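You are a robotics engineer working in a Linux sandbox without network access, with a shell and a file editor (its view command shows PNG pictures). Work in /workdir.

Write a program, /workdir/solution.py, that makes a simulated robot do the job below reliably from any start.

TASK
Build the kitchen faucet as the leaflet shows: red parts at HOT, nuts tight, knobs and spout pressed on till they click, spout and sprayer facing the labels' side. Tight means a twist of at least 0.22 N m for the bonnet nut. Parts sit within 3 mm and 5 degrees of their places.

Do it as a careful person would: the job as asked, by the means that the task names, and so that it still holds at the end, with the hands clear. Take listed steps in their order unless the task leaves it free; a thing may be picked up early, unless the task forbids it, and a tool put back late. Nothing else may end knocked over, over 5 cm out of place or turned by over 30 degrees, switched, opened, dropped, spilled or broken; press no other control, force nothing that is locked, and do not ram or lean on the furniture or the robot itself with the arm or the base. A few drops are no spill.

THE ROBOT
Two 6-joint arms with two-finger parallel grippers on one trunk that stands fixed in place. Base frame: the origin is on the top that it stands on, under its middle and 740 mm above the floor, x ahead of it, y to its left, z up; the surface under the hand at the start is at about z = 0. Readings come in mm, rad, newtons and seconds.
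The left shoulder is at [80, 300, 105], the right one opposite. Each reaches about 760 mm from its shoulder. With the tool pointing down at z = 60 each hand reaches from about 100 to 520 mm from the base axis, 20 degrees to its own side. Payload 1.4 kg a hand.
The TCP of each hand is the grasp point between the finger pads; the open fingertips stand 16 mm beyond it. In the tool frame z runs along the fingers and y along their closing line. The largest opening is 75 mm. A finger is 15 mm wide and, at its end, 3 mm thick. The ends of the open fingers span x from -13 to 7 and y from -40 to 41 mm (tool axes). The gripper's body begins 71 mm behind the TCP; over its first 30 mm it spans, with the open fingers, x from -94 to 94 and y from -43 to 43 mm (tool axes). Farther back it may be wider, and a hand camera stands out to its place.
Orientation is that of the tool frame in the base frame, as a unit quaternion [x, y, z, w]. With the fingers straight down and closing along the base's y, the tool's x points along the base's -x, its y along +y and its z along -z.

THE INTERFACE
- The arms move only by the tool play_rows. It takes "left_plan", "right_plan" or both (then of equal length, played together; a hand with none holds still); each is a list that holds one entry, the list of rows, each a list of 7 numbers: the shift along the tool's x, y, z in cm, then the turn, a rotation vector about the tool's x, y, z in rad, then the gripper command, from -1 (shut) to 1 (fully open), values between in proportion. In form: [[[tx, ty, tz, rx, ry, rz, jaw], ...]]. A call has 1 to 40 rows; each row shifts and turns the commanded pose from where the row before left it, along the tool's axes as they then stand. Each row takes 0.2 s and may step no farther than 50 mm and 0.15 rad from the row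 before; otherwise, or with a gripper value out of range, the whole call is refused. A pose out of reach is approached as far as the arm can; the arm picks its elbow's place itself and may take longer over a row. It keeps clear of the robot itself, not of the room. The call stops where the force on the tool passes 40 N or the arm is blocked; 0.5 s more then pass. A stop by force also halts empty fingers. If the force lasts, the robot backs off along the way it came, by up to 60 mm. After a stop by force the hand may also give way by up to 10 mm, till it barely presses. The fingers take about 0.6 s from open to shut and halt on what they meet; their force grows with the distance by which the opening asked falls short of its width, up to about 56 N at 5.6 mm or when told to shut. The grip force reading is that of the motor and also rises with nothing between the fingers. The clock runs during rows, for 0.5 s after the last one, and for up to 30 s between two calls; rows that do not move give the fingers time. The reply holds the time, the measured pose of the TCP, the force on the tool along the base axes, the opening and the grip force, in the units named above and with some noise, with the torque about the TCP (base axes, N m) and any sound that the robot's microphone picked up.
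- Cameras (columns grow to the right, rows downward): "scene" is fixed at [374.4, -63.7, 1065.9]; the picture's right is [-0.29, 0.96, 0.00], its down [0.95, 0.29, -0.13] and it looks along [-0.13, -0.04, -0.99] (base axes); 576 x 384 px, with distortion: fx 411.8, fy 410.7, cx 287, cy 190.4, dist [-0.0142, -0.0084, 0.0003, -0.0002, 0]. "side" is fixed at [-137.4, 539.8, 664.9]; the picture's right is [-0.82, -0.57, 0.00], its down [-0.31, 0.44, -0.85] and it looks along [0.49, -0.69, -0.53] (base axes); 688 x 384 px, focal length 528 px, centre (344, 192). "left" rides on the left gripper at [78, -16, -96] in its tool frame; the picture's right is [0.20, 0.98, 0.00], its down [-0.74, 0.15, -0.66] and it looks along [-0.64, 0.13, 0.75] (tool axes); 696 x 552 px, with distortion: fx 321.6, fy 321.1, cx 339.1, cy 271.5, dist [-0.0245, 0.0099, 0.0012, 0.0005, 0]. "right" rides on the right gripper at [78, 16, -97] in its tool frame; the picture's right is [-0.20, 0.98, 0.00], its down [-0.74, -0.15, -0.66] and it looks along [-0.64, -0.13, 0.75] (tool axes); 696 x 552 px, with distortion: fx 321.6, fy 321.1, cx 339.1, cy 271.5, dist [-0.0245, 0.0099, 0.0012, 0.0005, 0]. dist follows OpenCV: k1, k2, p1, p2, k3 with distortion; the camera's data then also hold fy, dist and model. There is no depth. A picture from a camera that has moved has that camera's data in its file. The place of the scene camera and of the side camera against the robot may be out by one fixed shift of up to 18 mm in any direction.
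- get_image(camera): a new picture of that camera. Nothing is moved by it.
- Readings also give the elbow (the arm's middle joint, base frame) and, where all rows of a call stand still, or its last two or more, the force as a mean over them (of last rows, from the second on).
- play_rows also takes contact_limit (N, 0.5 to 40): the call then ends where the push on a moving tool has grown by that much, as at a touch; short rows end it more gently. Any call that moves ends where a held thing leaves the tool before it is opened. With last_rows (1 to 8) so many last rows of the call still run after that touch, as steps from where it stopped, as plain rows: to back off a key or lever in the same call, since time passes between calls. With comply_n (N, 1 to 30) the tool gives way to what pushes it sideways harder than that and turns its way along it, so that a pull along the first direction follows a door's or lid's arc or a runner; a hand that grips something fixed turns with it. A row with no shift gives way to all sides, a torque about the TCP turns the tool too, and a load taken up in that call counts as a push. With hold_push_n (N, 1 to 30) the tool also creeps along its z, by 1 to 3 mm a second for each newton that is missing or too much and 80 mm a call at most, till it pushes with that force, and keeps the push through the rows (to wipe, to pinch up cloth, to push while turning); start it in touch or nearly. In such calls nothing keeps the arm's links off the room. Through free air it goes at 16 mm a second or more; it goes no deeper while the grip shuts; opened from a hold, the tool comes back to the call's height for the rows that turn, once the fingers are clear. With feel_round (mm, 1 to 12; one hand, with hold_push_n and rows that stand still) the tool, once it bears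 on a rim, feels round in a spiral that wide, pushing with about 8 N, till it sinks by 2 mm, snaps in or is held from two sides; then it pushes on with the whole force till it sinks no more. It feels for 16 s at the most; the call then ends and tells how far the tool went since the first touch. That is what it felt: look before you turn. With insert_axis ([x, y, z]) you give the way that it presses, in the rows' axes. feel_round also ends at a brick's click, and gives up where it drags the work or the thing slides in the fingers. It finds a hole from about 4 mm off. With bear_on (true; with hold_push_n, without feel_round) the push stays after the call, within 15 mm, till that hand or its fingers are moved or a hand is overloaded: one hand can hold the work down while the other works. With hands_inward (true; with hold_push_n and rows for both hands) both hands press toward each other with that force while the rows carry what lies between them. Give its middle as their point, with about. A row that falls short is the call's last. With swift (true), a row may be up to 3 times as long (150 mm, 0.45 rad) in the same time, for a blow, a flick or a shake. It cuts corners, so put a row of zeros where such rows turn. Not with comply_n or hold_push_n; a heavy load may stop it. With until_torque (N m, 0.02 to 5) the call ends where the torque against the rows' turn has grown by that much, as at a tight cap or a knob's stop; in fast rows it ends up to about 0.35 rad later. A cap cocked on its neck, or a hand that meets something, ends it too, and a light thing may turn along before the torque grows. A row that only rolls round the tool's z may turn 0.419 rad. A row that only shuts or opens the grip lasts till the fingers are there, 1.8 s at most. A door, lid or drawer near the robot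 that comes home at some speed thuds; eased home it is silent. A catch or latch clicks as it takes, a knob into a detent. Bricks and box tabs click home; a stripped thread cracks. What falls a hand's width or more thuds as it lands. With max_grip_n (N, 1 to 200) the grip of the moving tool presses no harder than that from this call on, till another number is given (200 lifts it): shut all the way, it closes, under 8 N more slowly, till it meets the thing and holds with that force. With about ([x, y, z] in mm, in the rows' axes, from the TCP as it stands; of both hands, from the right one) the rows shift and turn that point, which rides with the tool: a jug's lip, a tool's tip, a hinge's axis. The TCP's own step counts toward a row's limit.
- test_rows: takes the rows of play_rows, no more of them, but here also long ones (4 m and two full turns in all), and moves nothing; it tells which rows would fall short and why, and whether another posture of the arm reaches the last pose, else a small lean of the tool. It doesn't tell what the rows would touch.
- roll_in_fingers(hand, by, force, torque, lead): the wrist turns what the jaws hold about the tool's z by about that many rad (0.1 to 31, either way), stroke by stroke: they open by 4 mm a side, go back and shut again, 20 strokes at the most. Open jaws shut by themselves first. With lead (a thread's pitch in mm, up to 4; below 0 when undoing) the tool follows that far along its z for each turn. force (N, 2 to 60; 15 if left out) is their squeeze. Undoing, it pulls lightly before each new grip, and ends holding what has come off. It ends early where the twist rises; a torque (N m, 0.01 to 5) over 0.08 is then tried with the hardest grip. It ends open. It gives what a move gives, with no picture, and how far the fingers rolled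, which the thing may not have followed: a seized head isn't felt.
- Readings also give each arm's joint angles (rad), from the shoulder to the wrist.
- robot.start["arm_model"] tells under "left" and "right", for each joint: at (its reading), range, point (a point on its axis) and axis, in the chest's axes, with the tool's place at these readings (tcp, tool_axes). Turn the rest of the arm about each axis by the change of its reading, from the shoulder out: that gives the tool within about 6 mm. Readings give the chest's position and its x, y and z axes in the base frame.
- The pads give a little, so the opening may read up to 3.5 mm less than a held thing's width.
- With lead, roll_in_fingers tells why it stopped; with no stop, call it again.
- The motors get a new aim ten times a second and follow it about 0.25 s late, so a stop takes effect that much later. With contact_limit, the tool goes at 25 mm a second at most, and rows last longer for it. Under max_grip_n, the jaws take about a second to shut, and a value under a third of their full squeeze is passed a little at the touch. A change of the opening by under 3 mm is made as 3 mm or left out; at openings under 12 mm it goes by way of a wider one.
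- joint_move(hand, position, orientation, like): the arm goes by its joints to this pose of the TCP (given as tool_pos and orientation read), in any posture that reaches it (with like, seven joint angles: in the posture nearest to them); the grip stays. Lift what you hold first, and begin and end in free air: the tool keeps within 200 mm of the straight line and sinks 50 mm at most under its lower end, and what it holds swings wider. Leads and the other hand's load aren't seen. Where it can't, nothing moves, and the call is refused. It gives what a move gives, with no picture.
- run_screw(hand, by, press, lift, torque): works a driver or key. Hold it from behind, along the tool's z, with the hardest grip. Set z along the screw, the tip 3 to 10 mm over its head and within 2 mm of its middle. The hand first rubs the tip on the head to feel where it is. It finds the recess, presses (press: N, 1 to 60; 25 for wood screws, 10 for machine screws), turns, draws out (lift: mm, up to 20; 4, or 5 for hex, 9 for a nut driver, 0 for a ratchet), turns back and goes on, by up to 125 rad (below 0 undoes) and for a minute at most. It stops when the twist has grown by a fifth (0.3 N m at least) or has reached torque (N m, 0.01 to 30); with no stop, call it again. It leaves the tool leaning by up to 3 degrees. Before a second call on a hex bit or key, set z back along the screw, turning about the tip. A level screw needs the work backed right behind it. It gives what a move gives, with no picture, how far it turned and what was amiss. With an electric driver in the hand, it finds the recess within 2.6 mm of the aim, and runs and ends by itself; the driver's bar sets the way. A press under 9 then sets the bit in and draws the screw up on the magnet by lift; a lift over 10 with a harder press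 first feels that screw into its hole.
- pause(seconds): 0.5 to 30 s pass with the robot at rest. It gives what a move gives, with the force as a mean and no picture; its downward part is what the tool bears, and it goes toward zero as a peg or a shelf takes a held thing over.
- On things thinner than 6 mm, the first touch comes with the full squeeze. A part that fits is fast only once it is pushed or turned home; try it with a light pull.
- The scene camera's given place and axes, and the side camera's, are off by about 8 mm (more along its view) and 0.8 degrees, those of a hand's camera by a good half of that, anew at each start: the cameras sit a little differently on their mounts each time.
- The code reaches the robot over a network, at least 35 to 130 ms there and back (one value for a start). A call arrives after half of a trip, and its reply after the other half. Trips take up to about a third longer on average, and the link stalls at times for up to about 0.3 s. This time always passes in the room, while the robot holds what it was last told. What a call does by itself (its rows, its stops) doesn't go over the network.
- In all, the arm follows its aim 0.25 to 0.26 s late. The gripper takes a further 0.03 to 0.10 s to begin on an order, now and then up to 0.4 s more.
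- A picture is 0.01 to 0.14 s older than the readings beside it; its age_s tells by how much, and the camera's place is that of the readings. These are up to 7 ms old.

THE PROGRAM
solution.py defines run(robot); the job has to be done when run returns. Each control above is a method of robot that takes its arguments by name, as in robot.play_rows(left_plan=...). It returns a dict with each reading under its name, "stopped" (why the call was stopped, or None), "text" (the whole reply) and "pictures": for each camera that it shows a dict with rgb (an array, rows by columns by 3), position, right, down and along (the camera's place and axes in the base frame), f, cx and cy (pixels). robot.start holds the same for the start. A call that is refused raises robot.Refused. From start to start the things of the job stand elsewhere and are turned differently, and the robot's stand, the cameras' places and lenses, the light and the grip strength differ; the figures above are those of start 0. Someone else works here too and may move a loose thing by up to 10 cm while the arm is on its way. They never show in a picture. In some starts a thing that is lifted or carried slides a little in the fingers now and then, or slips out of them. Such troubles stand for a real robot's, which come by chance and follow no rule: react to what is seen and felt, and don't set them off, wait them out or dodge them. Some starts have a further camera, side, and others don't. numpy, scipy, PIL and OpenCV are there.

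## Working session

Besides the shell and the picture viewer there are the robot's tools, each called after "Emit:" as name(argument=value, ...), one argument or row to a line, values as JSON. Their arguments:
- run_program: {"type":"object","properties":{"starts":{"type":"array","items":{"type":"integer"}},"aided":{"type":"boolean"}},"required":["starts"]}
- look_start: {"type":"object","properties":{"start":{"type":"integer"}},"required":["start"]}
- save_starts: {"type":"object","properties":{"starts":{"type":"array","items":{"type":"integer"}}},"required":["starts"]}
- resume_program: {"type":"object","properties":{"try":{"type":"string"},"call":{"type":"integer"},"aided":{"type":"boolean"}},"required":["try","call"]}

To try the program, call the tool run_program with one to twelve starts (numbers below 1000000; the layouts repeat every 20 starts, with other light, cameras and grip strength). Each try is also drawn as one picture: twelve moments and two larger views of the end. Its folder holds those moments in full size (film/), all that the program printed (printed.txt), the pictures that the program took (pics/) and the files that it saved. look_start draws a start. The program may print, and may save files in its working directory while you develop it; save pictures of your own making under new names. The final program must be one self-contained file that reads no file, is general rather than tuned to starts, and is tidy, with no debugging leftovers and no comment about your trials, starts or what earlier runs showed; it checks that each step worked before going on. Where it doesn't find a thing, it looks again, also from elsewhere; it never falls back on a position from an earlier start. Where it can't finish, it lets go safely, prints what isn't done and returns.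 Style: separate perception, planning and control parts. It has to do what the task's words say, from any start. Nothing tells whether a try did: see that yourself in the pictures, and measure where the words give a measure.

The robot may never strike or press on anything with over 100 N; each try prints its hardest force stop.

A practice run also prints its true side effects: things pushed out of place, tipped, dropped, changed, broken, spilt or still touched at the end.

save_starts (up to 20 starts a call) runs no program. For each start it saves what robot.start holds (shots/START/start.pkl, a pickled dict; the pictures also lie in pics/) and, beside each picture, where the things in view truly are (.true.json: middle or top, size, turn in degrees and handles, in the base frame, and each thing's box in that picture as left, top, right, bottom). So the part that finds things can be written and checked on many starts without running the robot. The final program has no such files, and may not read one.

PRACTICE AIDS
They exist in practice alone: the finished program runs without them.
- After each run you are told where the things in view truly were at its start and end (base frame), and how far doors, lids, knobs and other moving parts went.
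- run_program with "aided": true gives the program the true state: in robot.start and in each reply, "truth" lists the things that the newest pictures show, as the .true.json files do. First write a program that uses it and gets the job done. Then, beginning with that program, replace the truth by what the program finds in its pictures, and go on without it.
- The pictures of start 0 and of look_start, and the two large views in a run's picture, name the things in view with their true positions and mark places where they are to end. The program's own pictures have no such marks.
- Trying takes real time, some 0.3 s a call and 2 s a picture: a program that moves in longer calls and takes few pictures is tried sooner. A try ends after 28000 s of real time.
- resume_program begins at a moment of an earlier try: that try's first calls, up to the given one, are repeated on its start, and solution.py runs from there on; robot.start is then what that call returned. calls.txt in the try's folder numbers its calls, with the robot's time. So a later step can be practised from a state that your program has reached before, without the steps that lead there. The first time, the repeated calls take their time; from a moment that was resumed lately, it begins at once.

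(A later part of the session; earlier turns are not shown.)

```bash
cd /workdir && cat src/36_find.py src/45_parts.py
```

```text
# ======================================================================================
# Perception: finding things on the table
# ======================================================================================

@functools.cache
def probes_of(shape, rest):
    """For a shape that lies in a given way: points of each colour seen from above, of the air and table beside it."""
    rest = resting(shape, rest)
    skin = carry(rest, shape.skin(4.0))
    spacing, low, high = np.clip(shape.radius / 30, 1.0, 3.0), skin.min(0), skin.max(0)
    axes = [np.arange(a - 1, b + 1, spacing) for a, b in zip(low, high)]
    grid = lattice(axes).reshape(-1, len(axes[2]), 3)
    depths = np.array([shape.distance(carry(inverse(rest), grid), 1.0, colour) for colour in shape.colours])
    tops = np.max((depths < 0) * np.arange(1, len(axes[2]) + 1), 2)
    on_top = (tops == tops.max(0)) & (tops > 0)
    probes = {}
    for colour, depth, columns in zip(shape.colours, depths, on_top):
        if columns.sum() > 0.1 * on_top.sum():
            deep = grid[columns][depth[columns] < 0.6 * max(depth[columns].min(), -5)]
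            probes[colour] = scattered(deep[::1 + len(deep) // 2000], 20)
    ground = lattice([np.arange(a - 12, b + 12, 3.0) for a, b in zip(low[:2], high[:2])] + [[0.0]])
    room, nearest = cKDTree(skin[:, :2]).query(ground[:, :2])
    beside = (room > 6) & (room < 10)
    air = scattered(np.c_[ground[beside, :2], skin[nearest[beside], 2]], 24)
    return {**probes, "not " + shape.colours[on_top.sum(1).argmax()]: air, "table": scattered(ground[beside], 24)}


class TopMap:
    """The colours of some views, laid onto level planes over the table. Known things are left out."""
    CELL, CORNER, COUNTS, BORDER = 4.0, np.array([-40.0, -740.0]), (200, 330), 64
    PLACES = (lattice([np.arange(n) for n in COUNTS]) * CELL + CORNER).reshape(*COUNTS, 2)

    def __init__(self, world, views, left_out=None):
        self.views, self.pixels, self.layers = views, {}, {}
        for view in views:
            view.camera = world.camera(view.posture)
        self.masks = [world.unexplained(view, left_out) for view in views]

    def samples(self, colour, height):
        """For each view the likeness to a colour at a plane's cells, and which of them it shows."""
        if height not in self.pixels:
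            places = np.dstack([self.PLACES, np.full(self.COUNTS, height)]).astype(np.float32)
            self.pixels = {kept: self.pixels[kept] for kept in list(self.pixels)[-3:]}
            self.pixels[height] = [view.project(places).astype(np.float16) for view in self.views]
        return [(sample(view.colours[colour], pixels) / np.float32(255), sample(mask, pixels) > 0)
                for view, mask, pixels in zip(self.views, self.masks, self.pixels[height])]

    def layer(self, colour, height):
        key = colour, 12.0 * round(height / 12)
        if key not in self.layers:
            total, count = 0.03, 0.2
            for likeness, shown in self.samples(colour.split()[-1], key[1]):
                total, count = total + shown * (1 - likeness if " " in colour else likeness), count + shown
            self.layers[key] = np.pad((total / count).astype(np.float32), self.BORDER)
        return self.layers[key]

    def agreement(self, probes, rotation):
        """For each cell, how well the colours fit a thing that stands there with this rotation."""
        total = np.zeros(self.COUNTS, np.float32)
        for colour, points in probes.items():
            points, share = points @ rotation.T, np.zeros(self.COUNTS, np.float32)
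            for (i, j), height in zip(np.round(points[:, :2] / self.CELL).astype(int) + self.BORDER, points[:, 2]):
                share += self.layer(colour, height)[i:i + self.COUNTS[0], j:j + self.COUNTS[1]]
            total += np.log(share / len(points) + (0.3 if colour == "table" else 0.03))
        return np.exp(total / len(probes))

    def candidates(self, thing, rest, allowed, count):
        """The likeliest poses of a thing that lies on the table in a given way."""
        probes = probes_of(thing.shape, rest)
        reach = max(np.linalg.norm(points[:, :2], axis=1).max() for points in probes.values())
        period = thing.symmetry if rest in (UPRIGHT, UPSIDE_DOWN) else 2 * np.pi
        yaws = np.arange(0, period, np.clip(10 / reach, 4 * DEG, 30 * DEG)) if period else [0.0]
        merits = np.array([self.agreement(probes, turn((0, 0, yaw))) for yaw in yaws]) * allowed
        best, found = merits.max(0), []
        for _ in range(count):
            cell = np.unravel_index(best.argmax(), best.shape)
            frame = shift(*self.PLACES[cell]) @ spin(z=yaws[merits[(slice(None), *cell)].argmax()])
            found.append(frame @ resting(thing.shape, rest))
            best[np.linalg.norm(self.PLACES - self.PLACES[cell], axis=2) < max(24, 0.3 * reach)] = 0
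        return found


class Tumble:
    """Seeks a thing that may lean on others in any way: among random poses, of which the best are shaken again and again."""
    GREYS, LEVELS = (None, "chrome", "white", "black"), np.arange(0, 200, 12.0)

    def __init__(self, world, views, thing):
        self.thing, self.random, shape = thing, np.random.default_rng(0), thing.shape
        grid, skin = lattice([np.arange(a - 9, b + 9, 2.0) for a, b in zip(*shape.box)]), shape.skin(3.0)
        depths = {colour: shape.distance(grid, 12.0, colour) for colour in shape.colours}
        self.cores = {colour: scattered(grid[depth < 0.6 * max(depth.min(), -9)], 16)
                      for colour, depth in depths.items() if depth.min() < -2.5}
        self.main = min(depths, key=lambda colour: depths[colour].sum())
        self.air = scattered(grid[np.abs(shape.distance(grid) - 8) < 1], 50)
        self.outward = unit(self.air - skin[cKDTree(skin).query(self.air)[1]])
        self.cells = lattice([TopMap.PLACES[:, 0, 0], TopMap.PLACES[0, :, 1], self.LEVELS]).astype(np.float32)
        free = np.ones(len(self.cells), bool)
        for other in world.things:
            free &= other.shape.distance(carry(inverse(world.frame(other)), self.cells), 3) > 1
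        self.volumes, inner = {}, slice(TopMap.BORDER, -TopMap.BORDER)
        for colour in self.cores:
            top = TopMap(world, views, self.GREYS if colour in self.GREYS else (None, colour))
            volume = np.dstack([top.layer(colour, level)[inner, inner] for level in self.LEVELS])
            self.volumes[colour] = volume * free.reshape(volume.shape)

    def likeness(self, colour, places):
        index = (places - self.cells[0]) / [TopMap.CELL, TopMap.CELL, self.LEVELS[1]]
        return ndimage.map_coordinates(self.volumes[colour], np.moveaxis(index, -1, 0), order=0)

    def merits(self, frames):
        beside = (1 - (frames[:, 2, :3] @ self.outward.T) ** 2) ** 2 + 1e-6
        total = np.log(np.average(1.1 - self.likeness(self.main, carry(frames, self.air)), 1, beside))
        for colour, points in self.cores.items():
            total += (1 + (colour == self.main)) * np.log(self.likeness(colour, carry(frames, points)).mean(1) + 0.05)
        return total - 10 * (frames[:, 2, 2] < np.cos(self.thing.most_tilt))

    def turned(self, rotations, points, places=None):
        """Poses that turn each about one of the points, and take that to a place."""
        pivots, rotations = self.random.choice(points, len(rotations)), rotations.as_matrix()
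        return poses((pivots if places is None else places) - np.einsum("nij,nj->ni", rotations, pivots), rotations)

    def candidates(self, allowed, count):
        shape, random, cores, frames = self.thing.shape, self.random, np.vstack(list(self.cores.values())), []
        for colour, points in self.cores.items():
            odds = (self.volumes[colour] * allowed[..., None]).ravel() ** 4
            places = random.choice(self.cells, 30000, p=odds / odds.sum())
            frames.append(self.turned(Rotation.random(len(places), random), points, places))
        frames = np.vstack(frames)
        marks = scattered(cores, 3) if self.thing.symmetry else shape.middle + 15 * np.array([-UP, UP])
        for size in np.geomspace(20, 3, 9):
            frames = frames[np.argsort(-self.merits(frames))]
            first = np.unique(np.round(carry(frames, marks) / 24), axis=0, return_index=True)[1]
            best = frames[np.sort(first)[:int(100 * size)]]
            turns = Rotation.from_rotvec(random.normal(0, size / (shape.radius + 20), (16 * len(best), 3)))
            shaken = np.repeat(best, 16, 0) @ self.turned(turns, cores)
            shaken[:, :3, 3] += random.normal(0, size / 4, (len(shaken), 3))
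            frames = np.vstack([best, shaken])
        places = carry(frames, marks).reshape(len(frames), -1)
        return frames[spread_out(places, self.merits(frames), max(12, shape.radius / 4), count)]


class Clutter:
    """Whatever else is in the way: the space that views show, but never as bare table or as a known thing."""
    LAYER = 12.0
    HEIGHTS = np.arange(LAYER / 2, 330, LAYER)

    def __init__(self, top, world):
        filled = []
        for height in self.HEIGHTS:
            likeness, shown = (np.array(part) for part in zip(*top.samples("bare", height)))
            filled.append(np.any(shown & (likeness < 0.3), 0) & ~np.any(shown & (likeness > 0.7), 0))
        filled = ndimage.grey_closing(ndimage.grey_opening(np.dstack(filled), (3, 3, 1)), (5, 5, 1))
        cells = np.argwhere(filled)
        places = np.c_[TopMap.PLACES[cells[:, 0], cells[:, 1]], self.HEIGHTS[cells[:, 2]]]
        for shape, frame in [(STAND, np.eye(4))] + [(thing.shape, world.frame(thing)) for thing in world.things]:
            filled[tuple(cells[shape.distance(carry(inverse(frame), places), 10) < 10].T)] = False
        filled[..., 2:] = np.logical_and.accumulate(filled[..., 2:], 2)
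        inside = ndimage.distance_transform_edt(ndimage.binary_fill_holes(filled[..., 2]), TopMap.CELL)
        likely = filled & (self.HEIGHTS < 70 + 1.4 * np.maximum(inside[..., None] - 45, 0))
        self.fields = [self.field(part) for part in (filled, likely)]

    def field(self, filled):
        """Each cell's distance from the filled ones."""
        level = [cv2.distanceTransform(np.uint8(~layer), cv2.DIST_L2, cv2.DIST_MASK_PRECISE) for layer in np.moveaxis(filled, 2, 0)]
        level = (TopMap.CELL * np.minimum(np.dstack(level), 200)) ** 2
        return np.sqrt(np.dstack([np.min(level + np.float32(self.HEIGHTS - height) ** 2, 2) for height in self.HEIGHTS]))

    def distances(self, points):
        """The distances from all that may be filled, and from what likely is: wide things alone are taken as tall."""
        index = (points - np.r_[TopMap.CORNER, self.HEIGHTS[0]]) / [TopMap.CELL, TopMap.CELL, self.LAYER]
        return [ndimage.map_coordinates(field, np.moveaxis(index, -1, 0), order=1, mode="nearest") - TopMap.CELL / 2
                for field in self.fields]


class Trial:
    """A guess at a thing's pose, and what has come of fitting it to views."""

    def __init__(self, world, thing, frame, spread, parent, views):
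        self.world, self.thing, self.frame, self.spread, self.parent, self.fits = world, thing, frame, spread, parent, []
        world.put(thing, frame, spread, parent)
        worth = [world.sight(view, thing) ** 2 / np.linalg.norm(view.camera[:3, 3] - world.middle(thing)) for view in views]
        self.views = [views[k] for k in np.argsort(worth)[::-1] if worth[k] > 0]
        self.state = world.state()

    def adopt(self):
        self.world.put(self.thing, self.frame, self.spread, self.parent)
        self.world.restore(self.state)

    def advance(self):
        if len(self.fits) < len(self.views):
            self.adopt()
            self.fits.append(self.world.measure(self.views[len(self.fits)], self.thing, 0.4, 2))
            self.state = self.world.state()

    def merit(self):
        """Edges count in all views; colours in the best one, since glare washes them out."""
        support, likeness, share = np.reshape(self.fits, (-1, 3)).T
        return (share ** 2 @ support + 0.04) / (share @ share + 0.2) * np.sqrt(np.max(likeness * ramp(share, 0, 0.5), initial=0))


Guesses = namedtuple("Guesses", "frames spread odds", defaults=(1.0,))


def locate(world, thing, groups, views, least, parent=None):
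    """Puts a thing at the guess that fits the views best; each group drops its worse ones view by view. Gives the merit."""
    before, merit, best = world.state(), 0.0, None
    for frames, spread, odds in groups:
        trials = [Trial(world, thing, frame, spread, parent, views) for frame in frames]
        for keep in (len(trials), len(trials) // 4 + 5, 3, 2):
            trials = trials[:keep]
            for trial in trials:
                trial.advance()
            trials.sort(key=Trial.merit, reverse=True)
        if trials and odds * trials[0].merit() > max(merit, least):
            merit, best = odds * trials[0].merit(), trials[0]
        world.restore(before)
    world.forget(thing)
    if best:
        best.adopt()
    return merit


class Finder:
    """Finds the kit's things in the views of a survey. A part in doubt may have fallen since it was last seen."""
    LEAST = 0.33

    def __init__(self, world, kit):
        self.world, self.kit, self.last, self.doubted = world, kit, {}, set()
        reach = np.min([np.linalg.norm(TopMap.PLACES - SHOULDER[hand][:2], axis=2) for hand in HANDS], 0)
        self.allowed = (reach < 680) & (TopMap.PLACES[..., 0] > -10)

    def holes(self):
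        """The poses of a thing that stands in a free hole of the holder."""
        if self.kit.holder not in self.world.things:
            return []
        taken = [self.world.frame(thing)[:2, 3] for thing in self.world.things if thing is not self.kit.holder]
        frames = [self.world.frame(self.kit.holder) @ shift(y=y, z=HOLDER_FLOOR) for y in (-HOLDER_HOLE, HOLDER_HOLE)]
        return [frame for frame in frames if all(np.linalg.norm(frame[:2, 3] - place) > 25 for place in taken)]

    def find_body(self, views):
        """Until the body has been seen, the two arms' views don't agree: each arm tries by itself."""
        world, body, before, found = self.world, self.kit.body, self.world.state(), []
        for hand in HANDS:
            own = [view for view in views if view.posture.hand == hand]
            frames = TopMap(world, own).candidates(body, UPRIGHT, self.allowed, 3)
            frames += [frame @ shift(y=2 * BODY.middle[1]) @ spin(z=np.pi) for frame in frames]
            if merit := locate(world, body, [Guesses(frames, doubt(15, 0.05, 0.05, 4))], own, self.LEAST):
                found.append((merit, world.frame(body)))
            world.restore(before)
            world.forget(body)
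        if found:
            world.put(body, max(found, key=lambda pair: pair[0])[1], doubt(8, 0.05, 0.05, 2))

    def calibrate(self, views):
        """Fits the body in one arm's views, beginning with each of the best, and keeps what suits them all most."""
        world, body, before, results = self.world, self.kit.body, self.world.state(), []
        views = sorted((view for view in views if world.sight(view, body) > 0.3), key=lambda view: -world.sight(view, body))
        for first in range(min(len(views), 3)):
            world.restore(before)
            fits = [world.measure(view, body, 0.52, 6) for view in views[first:] + views[:first]]
            results.append((sum(fit.support * fit.share for fit in fits), world.state()))
        world.restore(max(results, key=lambda pair: pair[0], default=(0, before))[1])

    def standing(self, thing, top):
        """Guesses at a thing that stands upright: where its colours show, or in the holder."""
        kit = self.kit
        count = 0 if thing is kit.spout else 14 if thing in (kit.plate, kit.ring) else 5
        frames = top.candidates(thing, UPRIGHT, self.allowed, count)
        if thing not in (kit.spout, kit.sprayer):
            return Guesses(frames, doubt(6, 0.05, 0.05, 30 if thing in kit.cartridges else 5))
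        frames = [frame @ spin(z=yaw) for frame in frames + self.holes() for yaw in YAWS[::6]]
        return Guesses(frames, doubt(4, 1, 1.2, 8), 1.4) if thing is kit.spout else Guesses(frames, doubt(5, 0.5, 0.05, 25))

    def fallen(self, part, top):
        """Guesses at a part that has fallen: in each of its rests, as it last was, and leaning anyhow."""
        near = self.allowed * np.exp(-np.sum((TopMap.PLACES - self.last[part][:2, 3]) ** 2, 2) / 450 ** 2)
        groups = [Guesses(top.candidates(part, rest, near, 6), doubt(6, 0.3, 0.5, 12)) for rest in part.rests if rest != UPRIGHT]
        frames = [self.last[part], *Tumble(self.world, top.views, part).candidates(near, 30)]
        return groups + [Guesses(frames, doubt(5, 6, 7, 7), 0.85)]

    def find(self, thing, views):
        self.world.forget(thing)
        top = TopMap(self.world, views)
        groups = [self.standing(thing, top)] + (self.fallen(thing, top) if thing in self.doubted else [])
        return locate(self.world, thing, groups, views, self.LEAST)

    def lose(self, thing):
        """Forgets a thing's pose but for where to look for it."""
        if thing in self.world.things:
            self.last[thing] = self.world.frame(thing)
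            self.world.forget(thing)

    def take_stock(self, views):
        """Finds the body, once, and anew all that lies loose: first where it was, then elsewhere."""
        world, kit = self.world, self.kit
        order = [*kit.knobs, *kit.nuts, kit.holder, kit.spout, kit.plate, *kit.cartridges, kit.sprayer, kit.ring]
        for thing in order:
            if thing.parent is None or thing in self.doubted:
                self.lose(thing)
        if kit.body not in world.things:
            self.find_body(views)
        for hand in HANDS if kit.body in world.things else ():
            self.calibrate([view for view in views if view.posture.hand == hand])
        for thing in order:
            if thing not in world.things and thing in self.last and thing not in self.doubted:
                guess = Guesses([self.last[thing]], doubt(4, 0.3, 0.3, 5), 1.4 if thing is kit.spout else 1.0)
                if not locate(world, thing, [guess], views, self.LEAST) and thing in kit.parts:
                    self.doubted.add(thing)
        for thing in order:
            if thing not in world.things:
                self.find(thing, views)
        if all(nut in world.things and nut.parent is None for nut in kit.nuts):
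            seats = sorted((nut.seat for nut in kit.nuts), key=lambda seat: seat[1, 3])
            for nut, seat in zip(sorted(kit.nuts, key=lambda nut: world.frame(nut)[1, 3]), seats):
                nut.seat = seat
        self.map_clutter(views)

    def map_clutter(self, views):
        self.world.clutter = Clutter(TopMap(self.world, views), self.world)


# ======================================================================================
# Planning: what the leaflet asks of each part, and how it can be held
# ======================================================================================

YAWS = np.arange(0, 360, 15) * DEG
PITCHES = np.array([-15, 0, 10, 20, 30, 38, 46]) * DEG
BOTH_WAYS = np.array([0.0, np.pi])
PRESS = 32.0

Grip = namedtuple("Grip", "tool aside cost")


def lean_cost(pitch):
    """A load or a push straight down bends the wrist least when the tool leans by 10 degrees."""
    return 0.35 * ((pitch - 10 * DEG) / (25 * DEG)) ** 2


def level_grips(place, depth, yaws=YAWS, aside=0.0, cost=0.0):
    """Grips that close level, and reach by a depth past a place on a part. The open jaws come down a little aside."""
    found = []
    for pitch in PITCHES:
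        rise = max(0.0, depth * (np.cos(pitch) - 1) + FINGER_TIP[0] * abs(np.sin(pitch)))
        found += [Grip(pose(place + rise * UP, aim(yaw, pitch)) @ shift(z=depth - FINGER_TIP[2]), aside, cost + lean_cost(pitch))
                  for yaw in yaws]
    return found


def plate_grips():
    return [grip for y in np.arange(-75, 76, 25) for aside, height in ((0, 14), (-7.5, 19), (7.5, 19))
            for grip in level_grips(np.array([0, y, height]), 9, BOTH_WAYS + np.pi / 2, aside, (y / 60) ** 2 + abs(aside) / 8)]


def cartridge_grips():
    """The hand's camera tells a cartridge's yaw best when the lugs stick out to both sides."""
    return [grip for yaw in YAWS for grip in level_grips(42 * UP, 9, [yaw], cost=np.sin(yaw) ** 2)]


def leaning_grips(place, axis, depth, cost):
    """Grips across a round bar that lies in the x-z plane, with the tool leaning out of that plane."""
    found = []
    for pitch, yaw in lattice([np.arange(10, 55, 10) * DEG, [yaw for yaw in YAWS[::2] if abs(np.sin(yaw)) > 0.1]]):
        z = aim(yaw, pitch)[:, 2]
        across = np.cross(z, axis)
        for y in (unit(across), -unit(across)) if np.linalg.norm(across) > 0.4 else ():
            tool = pose(place, np.c_[np.cross(y, z), y, z]) @ shift(z=depth - FINGER_TIP[2])
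            found.append(Grip(tool, 0.0, cost + lean_cost(pitch)))
    return found


def clean_grips(shape, width, grips):
    """Those of the grips that touch the shape with the pads alone, and that the open jaws can come down to."""
    tools, fine = np.array([grip.tool for grip in grips]), True
    for hand in HANDS:
        for gap, height, least in ((2, 0, -0.3), (22, 0, 5), (22, 15, 5), (22, 30, 5)):
            centres, radii = gripper_balls(hand, width + gap)
            fine = fine & ((shape.distance(carry(shift(z=height) @ tools, centres), 40) - radii).min(1) > least)
    return [grip for grip, keep in zip(grips, fine) if keep]


def unseen(shape, width, tool):
    """For each hand, the share of a held shape's lower end that its camera can't see."""
    shares = []
    for hand in HANDS:
        camera, (centres, radii) = tool @ CAMERA_MOUNT[hand], gripper_balls(hand, width)
        eye = camera[:3, 3]
        points = lattice([(0, 0), (0,), (0, 15, 30, 45)]) + np.repeat([[-14], [14]], 4, 0) * unit(np.cross(UP, eye))
        local, rays = carry(inverse(camera), points), carry(inverse(tool), np.linspace(points, eye, 60)[:45])
        behind = (np.linalg.norm(rays[:, :, None] - centres, axis=3) < radii + 2).any((0, 2))
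        outside = np.any(np.abs(local[:, :2]) > local[:, 2:] * [1.0, 0.8], 1)
        shares.append(np.mean(behind | outside | shape.hides(points, eye, 0.5)))
    return np.array(shares)


def spout_grips():
    found = []
    for angle in np.arange(15, 100, 15) * DEG:
        place, axis = arc_point(angle), np.array([-np.sin(angle), 0, np.cos(angle)])
        found += level_grips(place, 14, BOTH_WAYS, cost=0.4 * angle) + leaning_grips(place, axis, 14, 0.4 * angle + 0.3)
    return [grip._replace(cost=grip.cost + 2 * unseen(SPOUT, 18, grip.tool)) for grip in clean_grips(SPOUT, 18, found)]


def sprayer_grips():
    on_head = leaning_grips(carry(SPRAYER_HEAD, -15 * UP), SPRAYER_HEAD[:3, 2], 9, 1.5)
    return level_grips(95 * UP, 12, BOTH_WAYS) + clean_grips(SPRAYER, 32, on_head)


class Part(Thing):
    """A loose thing with a seat on the body. The fit is close from entry mm above the seat; a skirt reaches lower."""
    SIZE_DOUBT = 0.01

    def __init__(self, name, shape, symmetry, seat, entry, width, newtons, grips, stands=True, skirt=0.0):
        super().__init__(name, shape, symmetry)
        self.seat, self.entry, self.width, self.weight, self.stands = seat, entry, width, newtons, stands
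        self.clear = entry + skirt + 8
        self.grips = np.array([grip.tool for grip in grips])
        self.approaches = np.array([grip.tool @ shift(y=grip.aside) for grip in grips])
        self.grip_costs = dict(zip(HANDS, np.transpose([np.broadcast_to(grip.cost, len(HANDS)) for grip in grips])))
        self.opening, self.parting = min(width + 22, FULL_GAP), width + 10
        self.rise = 20.0 if stands else self.clear
        self.turns = np.array([spin(z=yaw) for yaw in (np.arange(0, 2 * np.pi - 1e-6, symmetry) if symmetry else YAWS)])


class Kit:
    """All the things of the job, with the parts in the leaflet's order."""
    NUT_TRAVEL, SNAP_TRAVEL = 5.7, 2.0

    def __init__(self):
        self.body, self.holder = Thing("body", BODY), Thing("holder", HOLDER, np.pi)
        self.plate = Part("deck plate", PLATE, np.pi, shift(z=44.7), 11.0, 53.5, 1.3, plate_grips(), skirt=22.3)
        self.cartridges = [Part(f"{colour} cartridge", cartridge(colour), np.pi, shift(y=y, z=52.7), 25.3, 11.5, 0.3,
                                cartridge_grips()) for colour, y in VALVE_Y.items()]
        self.nuts = [Part("bonnet nut", NUT, 0, shift(y=y, z=76.5), 20.5, 33.6, 0.6, level_grips(7 * UP, 4), skirt=9.0)
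                     for y in VALVE_Y.values()]
        self.knobs = [Part(f"{colour} knob", knob(colour), 0, shift(y=y, z=90.0), 16.0, 45.6, 0.5, level_grips(18 * UP, 10))
                      for colour, y in VALVE_Y.items()]
        self.ring = Part("spout ring", RING, 0, shift(z=70.0), 8.0, 42.2, 0.3, level_grips(7.5 * UP, 4.5))
        self.spout = Part("spout", SPOUT, 2 * np.pi, shift(z=55.5), 22.5, 18.2, 1.5, spout_grips(), stands=False)
        self.sprayer = Part("side sprayer", SPRAYER, 2 * np.pi, shift(y=GUIDE_Y, z=29.6), 28.4, 30.0, 1.0,
                            sprayer_grips(), stands=False)
        self.keyed = [*self.cartridges, self.sprayer]
        self.parts = [self.plate, *self.cartridges, *self.nuts, *self.knobs, self.ring, self.spout, self.sprayer]
```

```bash
cd /workdir && cat src/50_plan.py src/60_arm.py
```

```text
# ======================================================================================
# Planning: free space, ways through it, and the choice of a hand and a grip
# ======================================================================================

def overview(hand, swing, yaw=35 * DEG, roll=110 * DEG):
    """A posture well above everything, with the camera looking down; the angles count toward the robot's middle."""
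    inward = -SIDE[hand]
    return np.array([inward * swing, -10 * DEG, 85 * DEG, 85 * DEG, np.pi / 2 - inward * yaw, inward * roll])


def parked(hand):
    return overview(hand, -105 * DEG)


def survey_postures(hand, number):
    """Where a hand looks from in a survey; every other survey looks from elsewhere. It ends parked."""
    outward, inward = ((30,), (40, 5, -30, -65)) if hand == "left" else ((-30, 10, 50), (30, -5, -40, -75))
    yaw, roll, offset = ((35, 110, 0), (45, 75, -17))[number % 2]
    return [overview(hand, (swing + offset) * DEG, sign * yaw * DEG, sign * roll * DEG)
            for sign, swings in ((-1, outward), (1, inward)) for swing in swings] + [parked(hand)]


def raised(hand, joints, heights):
    """Postures with the tool straight above where it is, leaning outward no more than the arm demands."""
    tool, axis = tool_pose(hand, joints), np.array([np.sin(joints[0]), -np.cos(joints[0]), 0])
    leans = [turn(axis * lean) @ tool[:3, :3] for lean in np.arange(0, 80, 3) * DEG]
    options = joints_for(hand, np.array([[pose(tool[:3, 3] + height * UP, lean) for lean in leans] for height in heights]))
    merits = np.minimum(joint_room(options), 0.05) - 0.001 * np.arange(len(leans))
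    return [row[merit.argmax()] for row, merit in zip(options, merits) if merit.max() > -0.04] or [joints]


def hubs(joints):
    """Postures high over the table, at the swing and roll of the given one."""
    return [np.r_[joints[0], np.array(middle) * DEG, joints[5]] for middle in ((8, 85, 60, 90), (-10, 85, 80, 90))]


class Space:
    """What stands in the way of one arm, as things are now and with the other arm parked."""
    FAR = 40.0

    def __init__(self, world, hand, without=()):
        self.world, self.hand = world, hand
        self.obstacles = [(KEEP_OUT, np.eye(4))] + [(thing.shape, inverse(world.frame(thing))) for thing in world.things
                                                    if thing.parent not in HANDS and thing not in without]
        self.other_arm = cKDTree(link_balls(OTHER[hand], parked(OTHER[hand]))[0])

    def rooms(self, joints, gap, load=None):
        """For each of many postures the room to each known obstacle, and to the clutter as it may be and likely is."""
        tools = self.world.tool(Posture(self.hand, joints))
        centres, radii = arm_balls(self.hand, joints, tools, gap)
        if load:
            centres = np.concatenate([centres, carry(tools @ self.world.seat(load), load.points)], 1)
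            radii = np.r_[radii, np.full(len(load.points), 2.0)]
        distances = [shape.distance(carry(inward, centres), self.FAR + radii.max()) for shape, inward in self.obstacles]
        distances += [centres[..., 2], self.other_arm.query(centres, distance_upper_bound=150)[0] - 50]
        shoulder, elbow = np.moveaxis(links(self.hand, joints)[0][:, :2, None], 1, 0)
        share = np.clip(np.sum((centres - shoulder) * (elbow - shoulder), -1, keepdims=True) / UPPER_ARM ** 2, 0, 1)
        distances.append(np.linalg.norm(centres - shoulder - share * (elbow - shoulder), axis=-1) - 50)
        distances[-1][:, :len(LINK_PLACES)] = np.inf
        rooms = np.minimum((np.array(distances + self.world.clutter.distances(centres)) - radii).min(2), self.FAR)
        return rooms[:-2], rooms[-2], rooms[-1]

    def crowding(self, joints, gap, scale, load=None):
        """For each of many postures how near it comes to things, fading over a scale in mm; and its least room."""
        known, possible, likely = self.rooms(joints, gap, load)
        rooms = np.vstack([known, np.maximum(possible, -scale) + 2 * scale, np.maximum(likely, -2 * scale)])
        return np.sum(np.exp(-rooms / scale), 0), known.min(0), likely

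    def stroke_costs(self, tools, rise, gap, push=0.0):
        """The cost of moving straight up and down over each of many poses of the tool; infinite where it can't be."""
        flat = np.round(tools.reshape(-1, 16) + 1e-7, 3)
        _, first, back = np.unique(flat, axis=0, return_index=True, return_inverse=True)
        stack = np.array([shift(z=height) @ tools.reshape(-1, 4, 4)[first] for height in np.linspace(0, rise, 3)])
        joints = self.world.readings_for(self.hand, stack)
        pressing = joints[0] + give(self.hand, joints[0], -push * UP, np.zeros(3))
        reserve = np.minimum(joint_room(joints).min(0), joint_room(pressing) + 0.02)
        costs, fine = np.full(len(first), np.inf), reserve > -0.005
        if fine.any():
            crowding, room, _ = (part.reshape(3, -1) for part in self.crowding(joints[:, fine].reshape(-1, 6), gap, 6.0))
            risky = (reserve[fine] < 0.03) | (room.min(0) < 1.5)
            costs[fine] = np.where(room.min(0) > -2, crowding.max(0) + np.exp(-reserve[fine] / 0.07) + 6 * risky, np.inf)
        return costs[back.ravel()].reshape(tools.shape[:-2])

    def leg(self, start, end, gap):
        """The cost and the least room of going from one posture to another by the joints."""
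        ends = carry(tool_pose(self.hand, np.linspace(start, end, 5)), np.array([[0, 0, 15], [90, 0, -100], [-90, 0, -90]]))
        length = np.linalg.norm(np.diff(ends, axis=0), axis=2).sum(0).max()
        crowding, room, likely = self.crowding(np.linspace(start, end, int(length / 20) + 3), gap, 9.0,
                                               self.world.held_by(self.hand))
        least = min(room[1:-1].min(), likely[1:-1].min() + 15)
        return 40 + length * (1 + 25 * crowding.mean()) + 600 * np.exp(-least / 3), least

    def way_out(self, load):
        """The sideways shift over the table after which a held thing can be lifted without catching anywhere."""
        shifts = np.vstack([np.zeros(3), ring_of(10, 0, 5.3)[0], ring_of(20, 0, 10.5)[0]])
        stages = [(0.5, 0), (1, 0), (1, 10), (1, 20), (1, 35)]
        tools = np.array([[pose(share * way + height * UP) for way in shifts] for share, height in stages])
        joints = self.world.readings_for(self.hand, tools @ self.world.frame(self.hand))
        rooms = self.rooms(np.nan_to_num(joints).reshape(-1, 6), self.world.gaps[self.hand], load)[0]
        costs = np.exp(-rooms / 3).sum(0).reshape(len(stages), -1).sum(0) + 0.03 * np.linalg.norm(shifts, axis=1)
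        return shifts[np.argmin(costs + 100 * (joint_room(joints[1]) < 0))]

    def route(self, goal, gap):
        """A way to a posture, as pairs of a posture and the least room on the way to it."""
        start, heights = self.world.joints(self.hand), (30, 65, 110, 170, 240)
        nodes = [start, goal] + [node for end in (start, goal) for node in raised(self.hand, end, heights) + hubs(end)]
        places = tool_pose(self.hand, np.array(nodes))[:, :3, 3]
        costs, rooms = 40 + 2 * np.linalg.norm(places[:, None] - places, axis=2), {}
        while True:
            before, way = dijkstra(costs, indices=0, return_predecessors=True)[1], [1]
            while way[0]:
                way.insert(0, before[way[0]])
            legs = list(zip(way, way[1:]))
            if all(leg in rooms for leg in legs):
                return [(nodes[b], rooms[a, b]) for a, b in legs]
            for a, b in legs:
                if (a, b) not in rooms:
                    costs[a, b], rooms[a, b] = self.leg(nodes[a], nodes[b], gap)


Choice = namedtuple("Choice", "cost hand grip goal", defaults=(np.inf, None, None, None))


def cheapest(choices):
    return min(choices, key=lambda choice: choice.cost, default=Choice())


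class Planner:
    """Chooses hands, grips and places. A choice names a grip of the part by its number."""

    def __init__(self, world):
        self.world, self.shunned = world, []

    def taking_costs(self, hand, part, frames, rise, push=0.0):
        """The cost of each grip on a part at one or many poses. Grips like one that failed cost more."""
        tools = frames[..., None, :, :] @ part.approaches
        costs = part.grip_costs[hand] + Space(self.world, hand, [part]).stroke_costs(tools, rise, part.opening, push)
        for tool in [tool for which, thing, tool in self.shunned if (which, thing) == (hand, part)]:
            costs += np.exp(-np.sum(((tools - tool) * [1, 1, 1, 0.02]) ** 2, (-2, -1)) / 0.3)
        return costs + 0.1 * np.linalg.norm((tools - self.world.frame(hand))[..., :3, :3], axis=(-2, -1)) ** 0.5

    def placing_costs(self, hand, part, grips, goals):
        """The cost of bringing a part to each of the goals, for each of the tool's poses on it."""
        return Space(self.world, hand, [part]).stroke_costs(goals[None] @ grips[:, None], part.clear, part.parting)

    def carrying(self, part, frame, goals, extra=0.0):
        """The best way to take a part from a pose to one of the goals, each of which may have an extra cost."""
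        choices = []
        for hand in HANDS:
            costs = self.taking_costs(hand, part, frame, part.rise)
            fine = np.flatnonzero(np.isfinite(costs))
            if len(fine):
                totals = costs[fine, None] + self.placing_costs(hand, part, part.grips[fine], goals) + extra
                grip, goal = np.unravel_index(totals.argmin(), totals.shape)
                choices.append(Choice(totals[grip, goal], hand, fine[grip], goal))
        return cheapest(choices)

    def pressing(self, part):
        """The best way to hold a seated part for pressing it home: upright and near its axis."""
        levers, choices = np.linalg.norm(part.grips[:, :2, 3], axis=1), []
        for hand in HANDS:
            costs = self.taking_costs(hand, part, self.world.frame(part), 12.0, PRESS) + (levers / 12) ** 2
            costs += lean_cost(np.arccos(-part.grips[:, 2, 2]))
            choices.append(Choice(costs.min(), hand, costs.argmin()))
        return cheapest(choices)

    def turning(self, part, frame, angle):
        """The best way to turn a seated part by as much of an angle as one stroke can; the goal is that much."""
        angles, choices = np.linspace(0, angle, int(np.ceil(abs(angle) / YAWS[1] - 0.01)) + 1), []
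        for hand in HANDS:
            costs = self.taking_costs(hand, part, frame @ np.array([spin(z=yaw) for yaw in angles]), 8.0)
            totals = np.maximum.accumulate(costs, 0)[1:] + 0.8 * angle / angles[1:, None]
            step, grip = np.unravel_index(totals.argmin(), totals.shape)
            choices.append(Choice(totals[step, grip], hand, grip, angles[step + 1]))
        return cheapest(choices)

    def table_spots(self, part, count, near):
        """Free poses on the table, by preference near a place."""
        yaws = np.arange(0, part.symmetry, 45 * DEG) if part.symmetry else [0.0]
        frames = np.array([shift(x, y) @ spin(z=yaw) for x, y, yaw in lattice([range(120, 460, 20), range(-300, 301, 20), yaws])])
        points = carry(frames, part.points[:30])
        rooms = [shape.distance(carry(inward, points), 70) for shape, inward in Space(self.world, HANDS[0], [part]).obstacles]
        rooms = np.min(rooms + self.world.clutter.distances(points), (0, 2))
        merits = np.where(rooms > 15, rooms - 0.15 * np.linalg.norm(frames[:, :2, 3] - near, axis=1), -np.inf)
        places = np.c_[frames[:, :2, 3], [heading(frame) for frame in frames], np.arange(len(frames))]
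        return frames[spread_out(places, merits, [45, 45, 0.5, np.inf], count).reshape(-1, 4)[:, 3].astype(int)]


# ======================================================================================
# Control: one arm
# ======================================================================================

NO_FORCE = np.zeros(3)


class Mishap(Exception):
    """A step did not go as it should."""


def between(start, end, stride):
    """Poses on the straight way to the end, a row apart."""
    change = difference(end, start)
    count = int(np.ceil(max(np.linalg.norm(change[:3]) / stride, np.linalg.norm(change[3:]) / 0.14, 1e-6)))
    return [nudged(start, change * (k + 1) / count) for k in range(count)]


class Arm:
    """Turns true poses into rows, allowing for the joints' softness and friction, and keeps the world up to date."""
    WIGGLE = np.outer([16, -13, 10, -7, 4, -2, 0], [1, 1, -1, 1, 1, 1]) * 1e-3
    DRAG = np.array([3, 6, 8, 7, 4, 3]) * 1e-3
    TOUCH = 7.0

    def __init__(self, robot, world, hand):
        self.robot, self.world, self.hand = robot, world, hand
        self.command, self.opening, self.reply = self.reading(), FULL_GAP, robot.start
        self.trim, self.borne, self.snapped, self.adrift = np.zeros(6), 0.0, False, True

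    def reading(self):
        return tool_pose(self.hand, self.world.joints(self.hand))

    def pose(self):
        return self.world.frame(self.hand)

    def gap(self):
        return self.world.gaps[self.hand]

    def biased(self, joints, force=NO_FORCE):
        """The angles to ask for, so that the joints rest at these, bearing the load and pressing it with a force."""
        load = self.world.held_by(self.hand)
        seat, middle = (self.world.seat(load), load.shape.middle) if load else (np.eye(4), np.zeros(3))
        return (joints + self.trim + give(self.hand, joints, self.borne * UP, carry(seat, middle))
                + give(self.hand, joints, force, seat[:3, 3]))

    def miss(self, target):
        return self.readings_for(target) - self.world.joints(self.hand)

    def readings_for(self, targets):
        joints = self.world.readings_for(self.hand, targets)
        if not np.isfinite(joints).all():
            raise Mishap("a pose is out of reach")
        return joints

    def aims(self, joints):
        """The poses to command for one or many sets of joint angles."""
        return tool_pose(self.hand, np.clip(joints, JOINT_LOW + 0.002, JOINT_HIGH - 0.002))

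    def call(self, control, **arguments):
        try:
            self.reply = control(**arguments)
        except self.robot.Refused as refusal:
            raise Mishap(f"a move was refused: {refusal}") from refusal
        self.world.read(self.reply)
        self.snapped |= "snap" in self.reply["text"]
        self.adrift = self.adrift or bool(self.reply["stopped"]) or "out of reach" in self.reply["text"]
        return self.reply["text"]

    def play(self, poses, **options):
        """Sends commanded poses as rows. Tells whether they ran to the end, and not into a limit that was asked for."""
        jaw = float(np.clip(2 * self.opening / FULL_GAP - 1, -1, 1))
        poses = [step for a, b in zip([self.command, *poses], poses) for step in between(a, b, 48.0)]
        for first in range(0, len(poses), 40):
            way = [self.command] + poses[first:first + 40]
            steps = [inverse(a) @ b for a, b in zip(way, way[1:])]
            rows = [[*map(float, step[:3, 3] / 10), *map(float, turn_vector(step[:3, :3])), jaw] for step in steps]
            text = self.call(self.robot.play_rows, **{self.hand + "_plan": [rows]}, **options)
            self.command = way[-1]
            if "on the row's line" in text:
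                passed = [p for a, b in zip(way, way[1:]) for p in between(a, b, 0.25)]
                self.command = min(passed, key=lambda p: np.linalg.norm((p - self.reading())[:3, 3]))
            elif self.reply["stopped"]:
                self.command = self.reading()
            if self.reply["stopped"]:
                if "asked" not in text:
                    raise Mishap(self.reply["stopped"])
                return False
        return True

    def anchor(self):
        """After a stop of either arm the commanded pose is known only roughly; a joint move to the spot sets it anew."""
        if self.adrift:
            here, self.adrift = self.aims(self.biased(self.world.joints(self.hand))), False
            self.call(self.robot.joint_move, hand=self.hand, position=here[:3, 3].tolist(),
                      orientation=Rotation.from_matrix(here[:3, :3]).as_quat().tolist(),
                      like=list(self.reply[self.hand + "_joint angles"]))
            self.command = here

    def follow(self, postures, strides=None):
        """Goes through postures by the joints, starting and ending each leg gently."""
        self.trim = np.zeros(6)
        self.anchor()
        ends, poses = [joints_for(self.hand, self.command)] + [self.biased(joints) for joints in postures], []
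        for start, end, stride in zip(ends, ends[1:], strides or [45.0] * len(postures)):
            fine = tool_pose(self.hand, np.linspace(start, end, 21))
            steps = np.array([difference(b, a) for a, b in zip(fine, fine[1:])])
            rows = 20 * np.max([np.linalg.norm(steps[:, :3], axis=1), 320 * np.linalg.norm(steps[:, 3:], axis=1)]) / stride
            paces = np.cumsum([0.5] + [1.0] * max(0, int(np.ceil(rows - 0.75))) + [0.25])
            poses += list(self.aims(start + np.outer(paces / paces[-1], end - start)))
        self.play(poses)
        self.adrift |= np.allclose(postures[-1], parked(self.hand))

    def trace(self, targets, force=NO_FORCE, **options):
        """Goes through true poses, a row each, leading the joints against their friction."""
        joints = self.readings_for(np.array(targets))
        moves = joints - np.vstack([self.world.joints(self.hand), joints[:-1]])
        leads = self.DRAG * np.clip(moves * min(len(joints), 5) / 0.02, -1, 1)
        return self.play(list(self.aims(self.biased(joints, force) + leads)), **options)

    def line(self, target, stride=15.0, force=NO_FORCE, **options):
        return self.trace(between(self.pose(), target, stride), force, **options)

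    def drag(self, way):
        """Slides the held thing over the table; tells whether it came. Under an edge it jams unless the wrist is led."""
        target = pose(way) @ self.pose()
        for pull in (0, 4, 6, 9, 13):
            self.line(target, 4.0, pull * unit(way))
            self.bear_down(0.0)
            if (target - self.pose())[:3, 3] @ unit(way) < 4:
                return True
        return False

    def feel_to(self, target, slack=2.5):
        """Goes straight toward a true pose until something is in the way; gives the distance that is left."""
        left, arrived = np.inf, False
        while True:
            if arrived:
                farther = self.aims(joints_for(self.hand, self.command) + 0.8 * self.miss(target))
                self.play(between(self.command, farther, 8.0), contact_limit=self.TOUCH)
            else:
                arrived = self.line(target, 8.0, contact_limit=self.TOUCH)
            before, left = left, np.linalg.norm((self.pose() - target)[:3, 3])
            if left < slack or before - left < 1:
                return left

    def settle(self, target, tolerance=1.0):
        """Comes to rest at a true pose in free air. A fading wiggle frees the joints from their friction."""
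        for number in range(3):
            self.anchor()
            if np.linalg.norm(difference(self.pose(), target) * [1, 1, 0.4, 50, 50, 50]) < tolerance:
                break
            self.play(list(self.aims(self.biased(self.readings_for(target)) + self.WIGGLE)))
            miss = self.miss(target)
            if number == 0 and np.abs(miss).max() > 0.012:
                self.adrift = True
            else:
                self.trim = np.clip(self.trim + 0.8 * miss - 0.5 * np.clip(miss, -0.004, 0.004), -0.012, 0.012)

    def bear_down(self, push):
        """Stays where it is and pushes straight down; with no push, it takes the strain off the joints."""
        self.trim = np.zeros(6)
        self.play(between(self.command, self.aims(self.biased(self.world.joints(self.hand), -push * UP)), 8.0))

    def set_opening(self, opening, force=200.0):
        self.opening = opening
        self.play([self.command], max_grip_n=force)
        if opening:
            self.anchor()

    def picture(self):
        return self.robot.get_image(camera=self.hand)["pictures"][self.hand]

    def look(self):
        return self.world.view(self.hand, self.picture())
```

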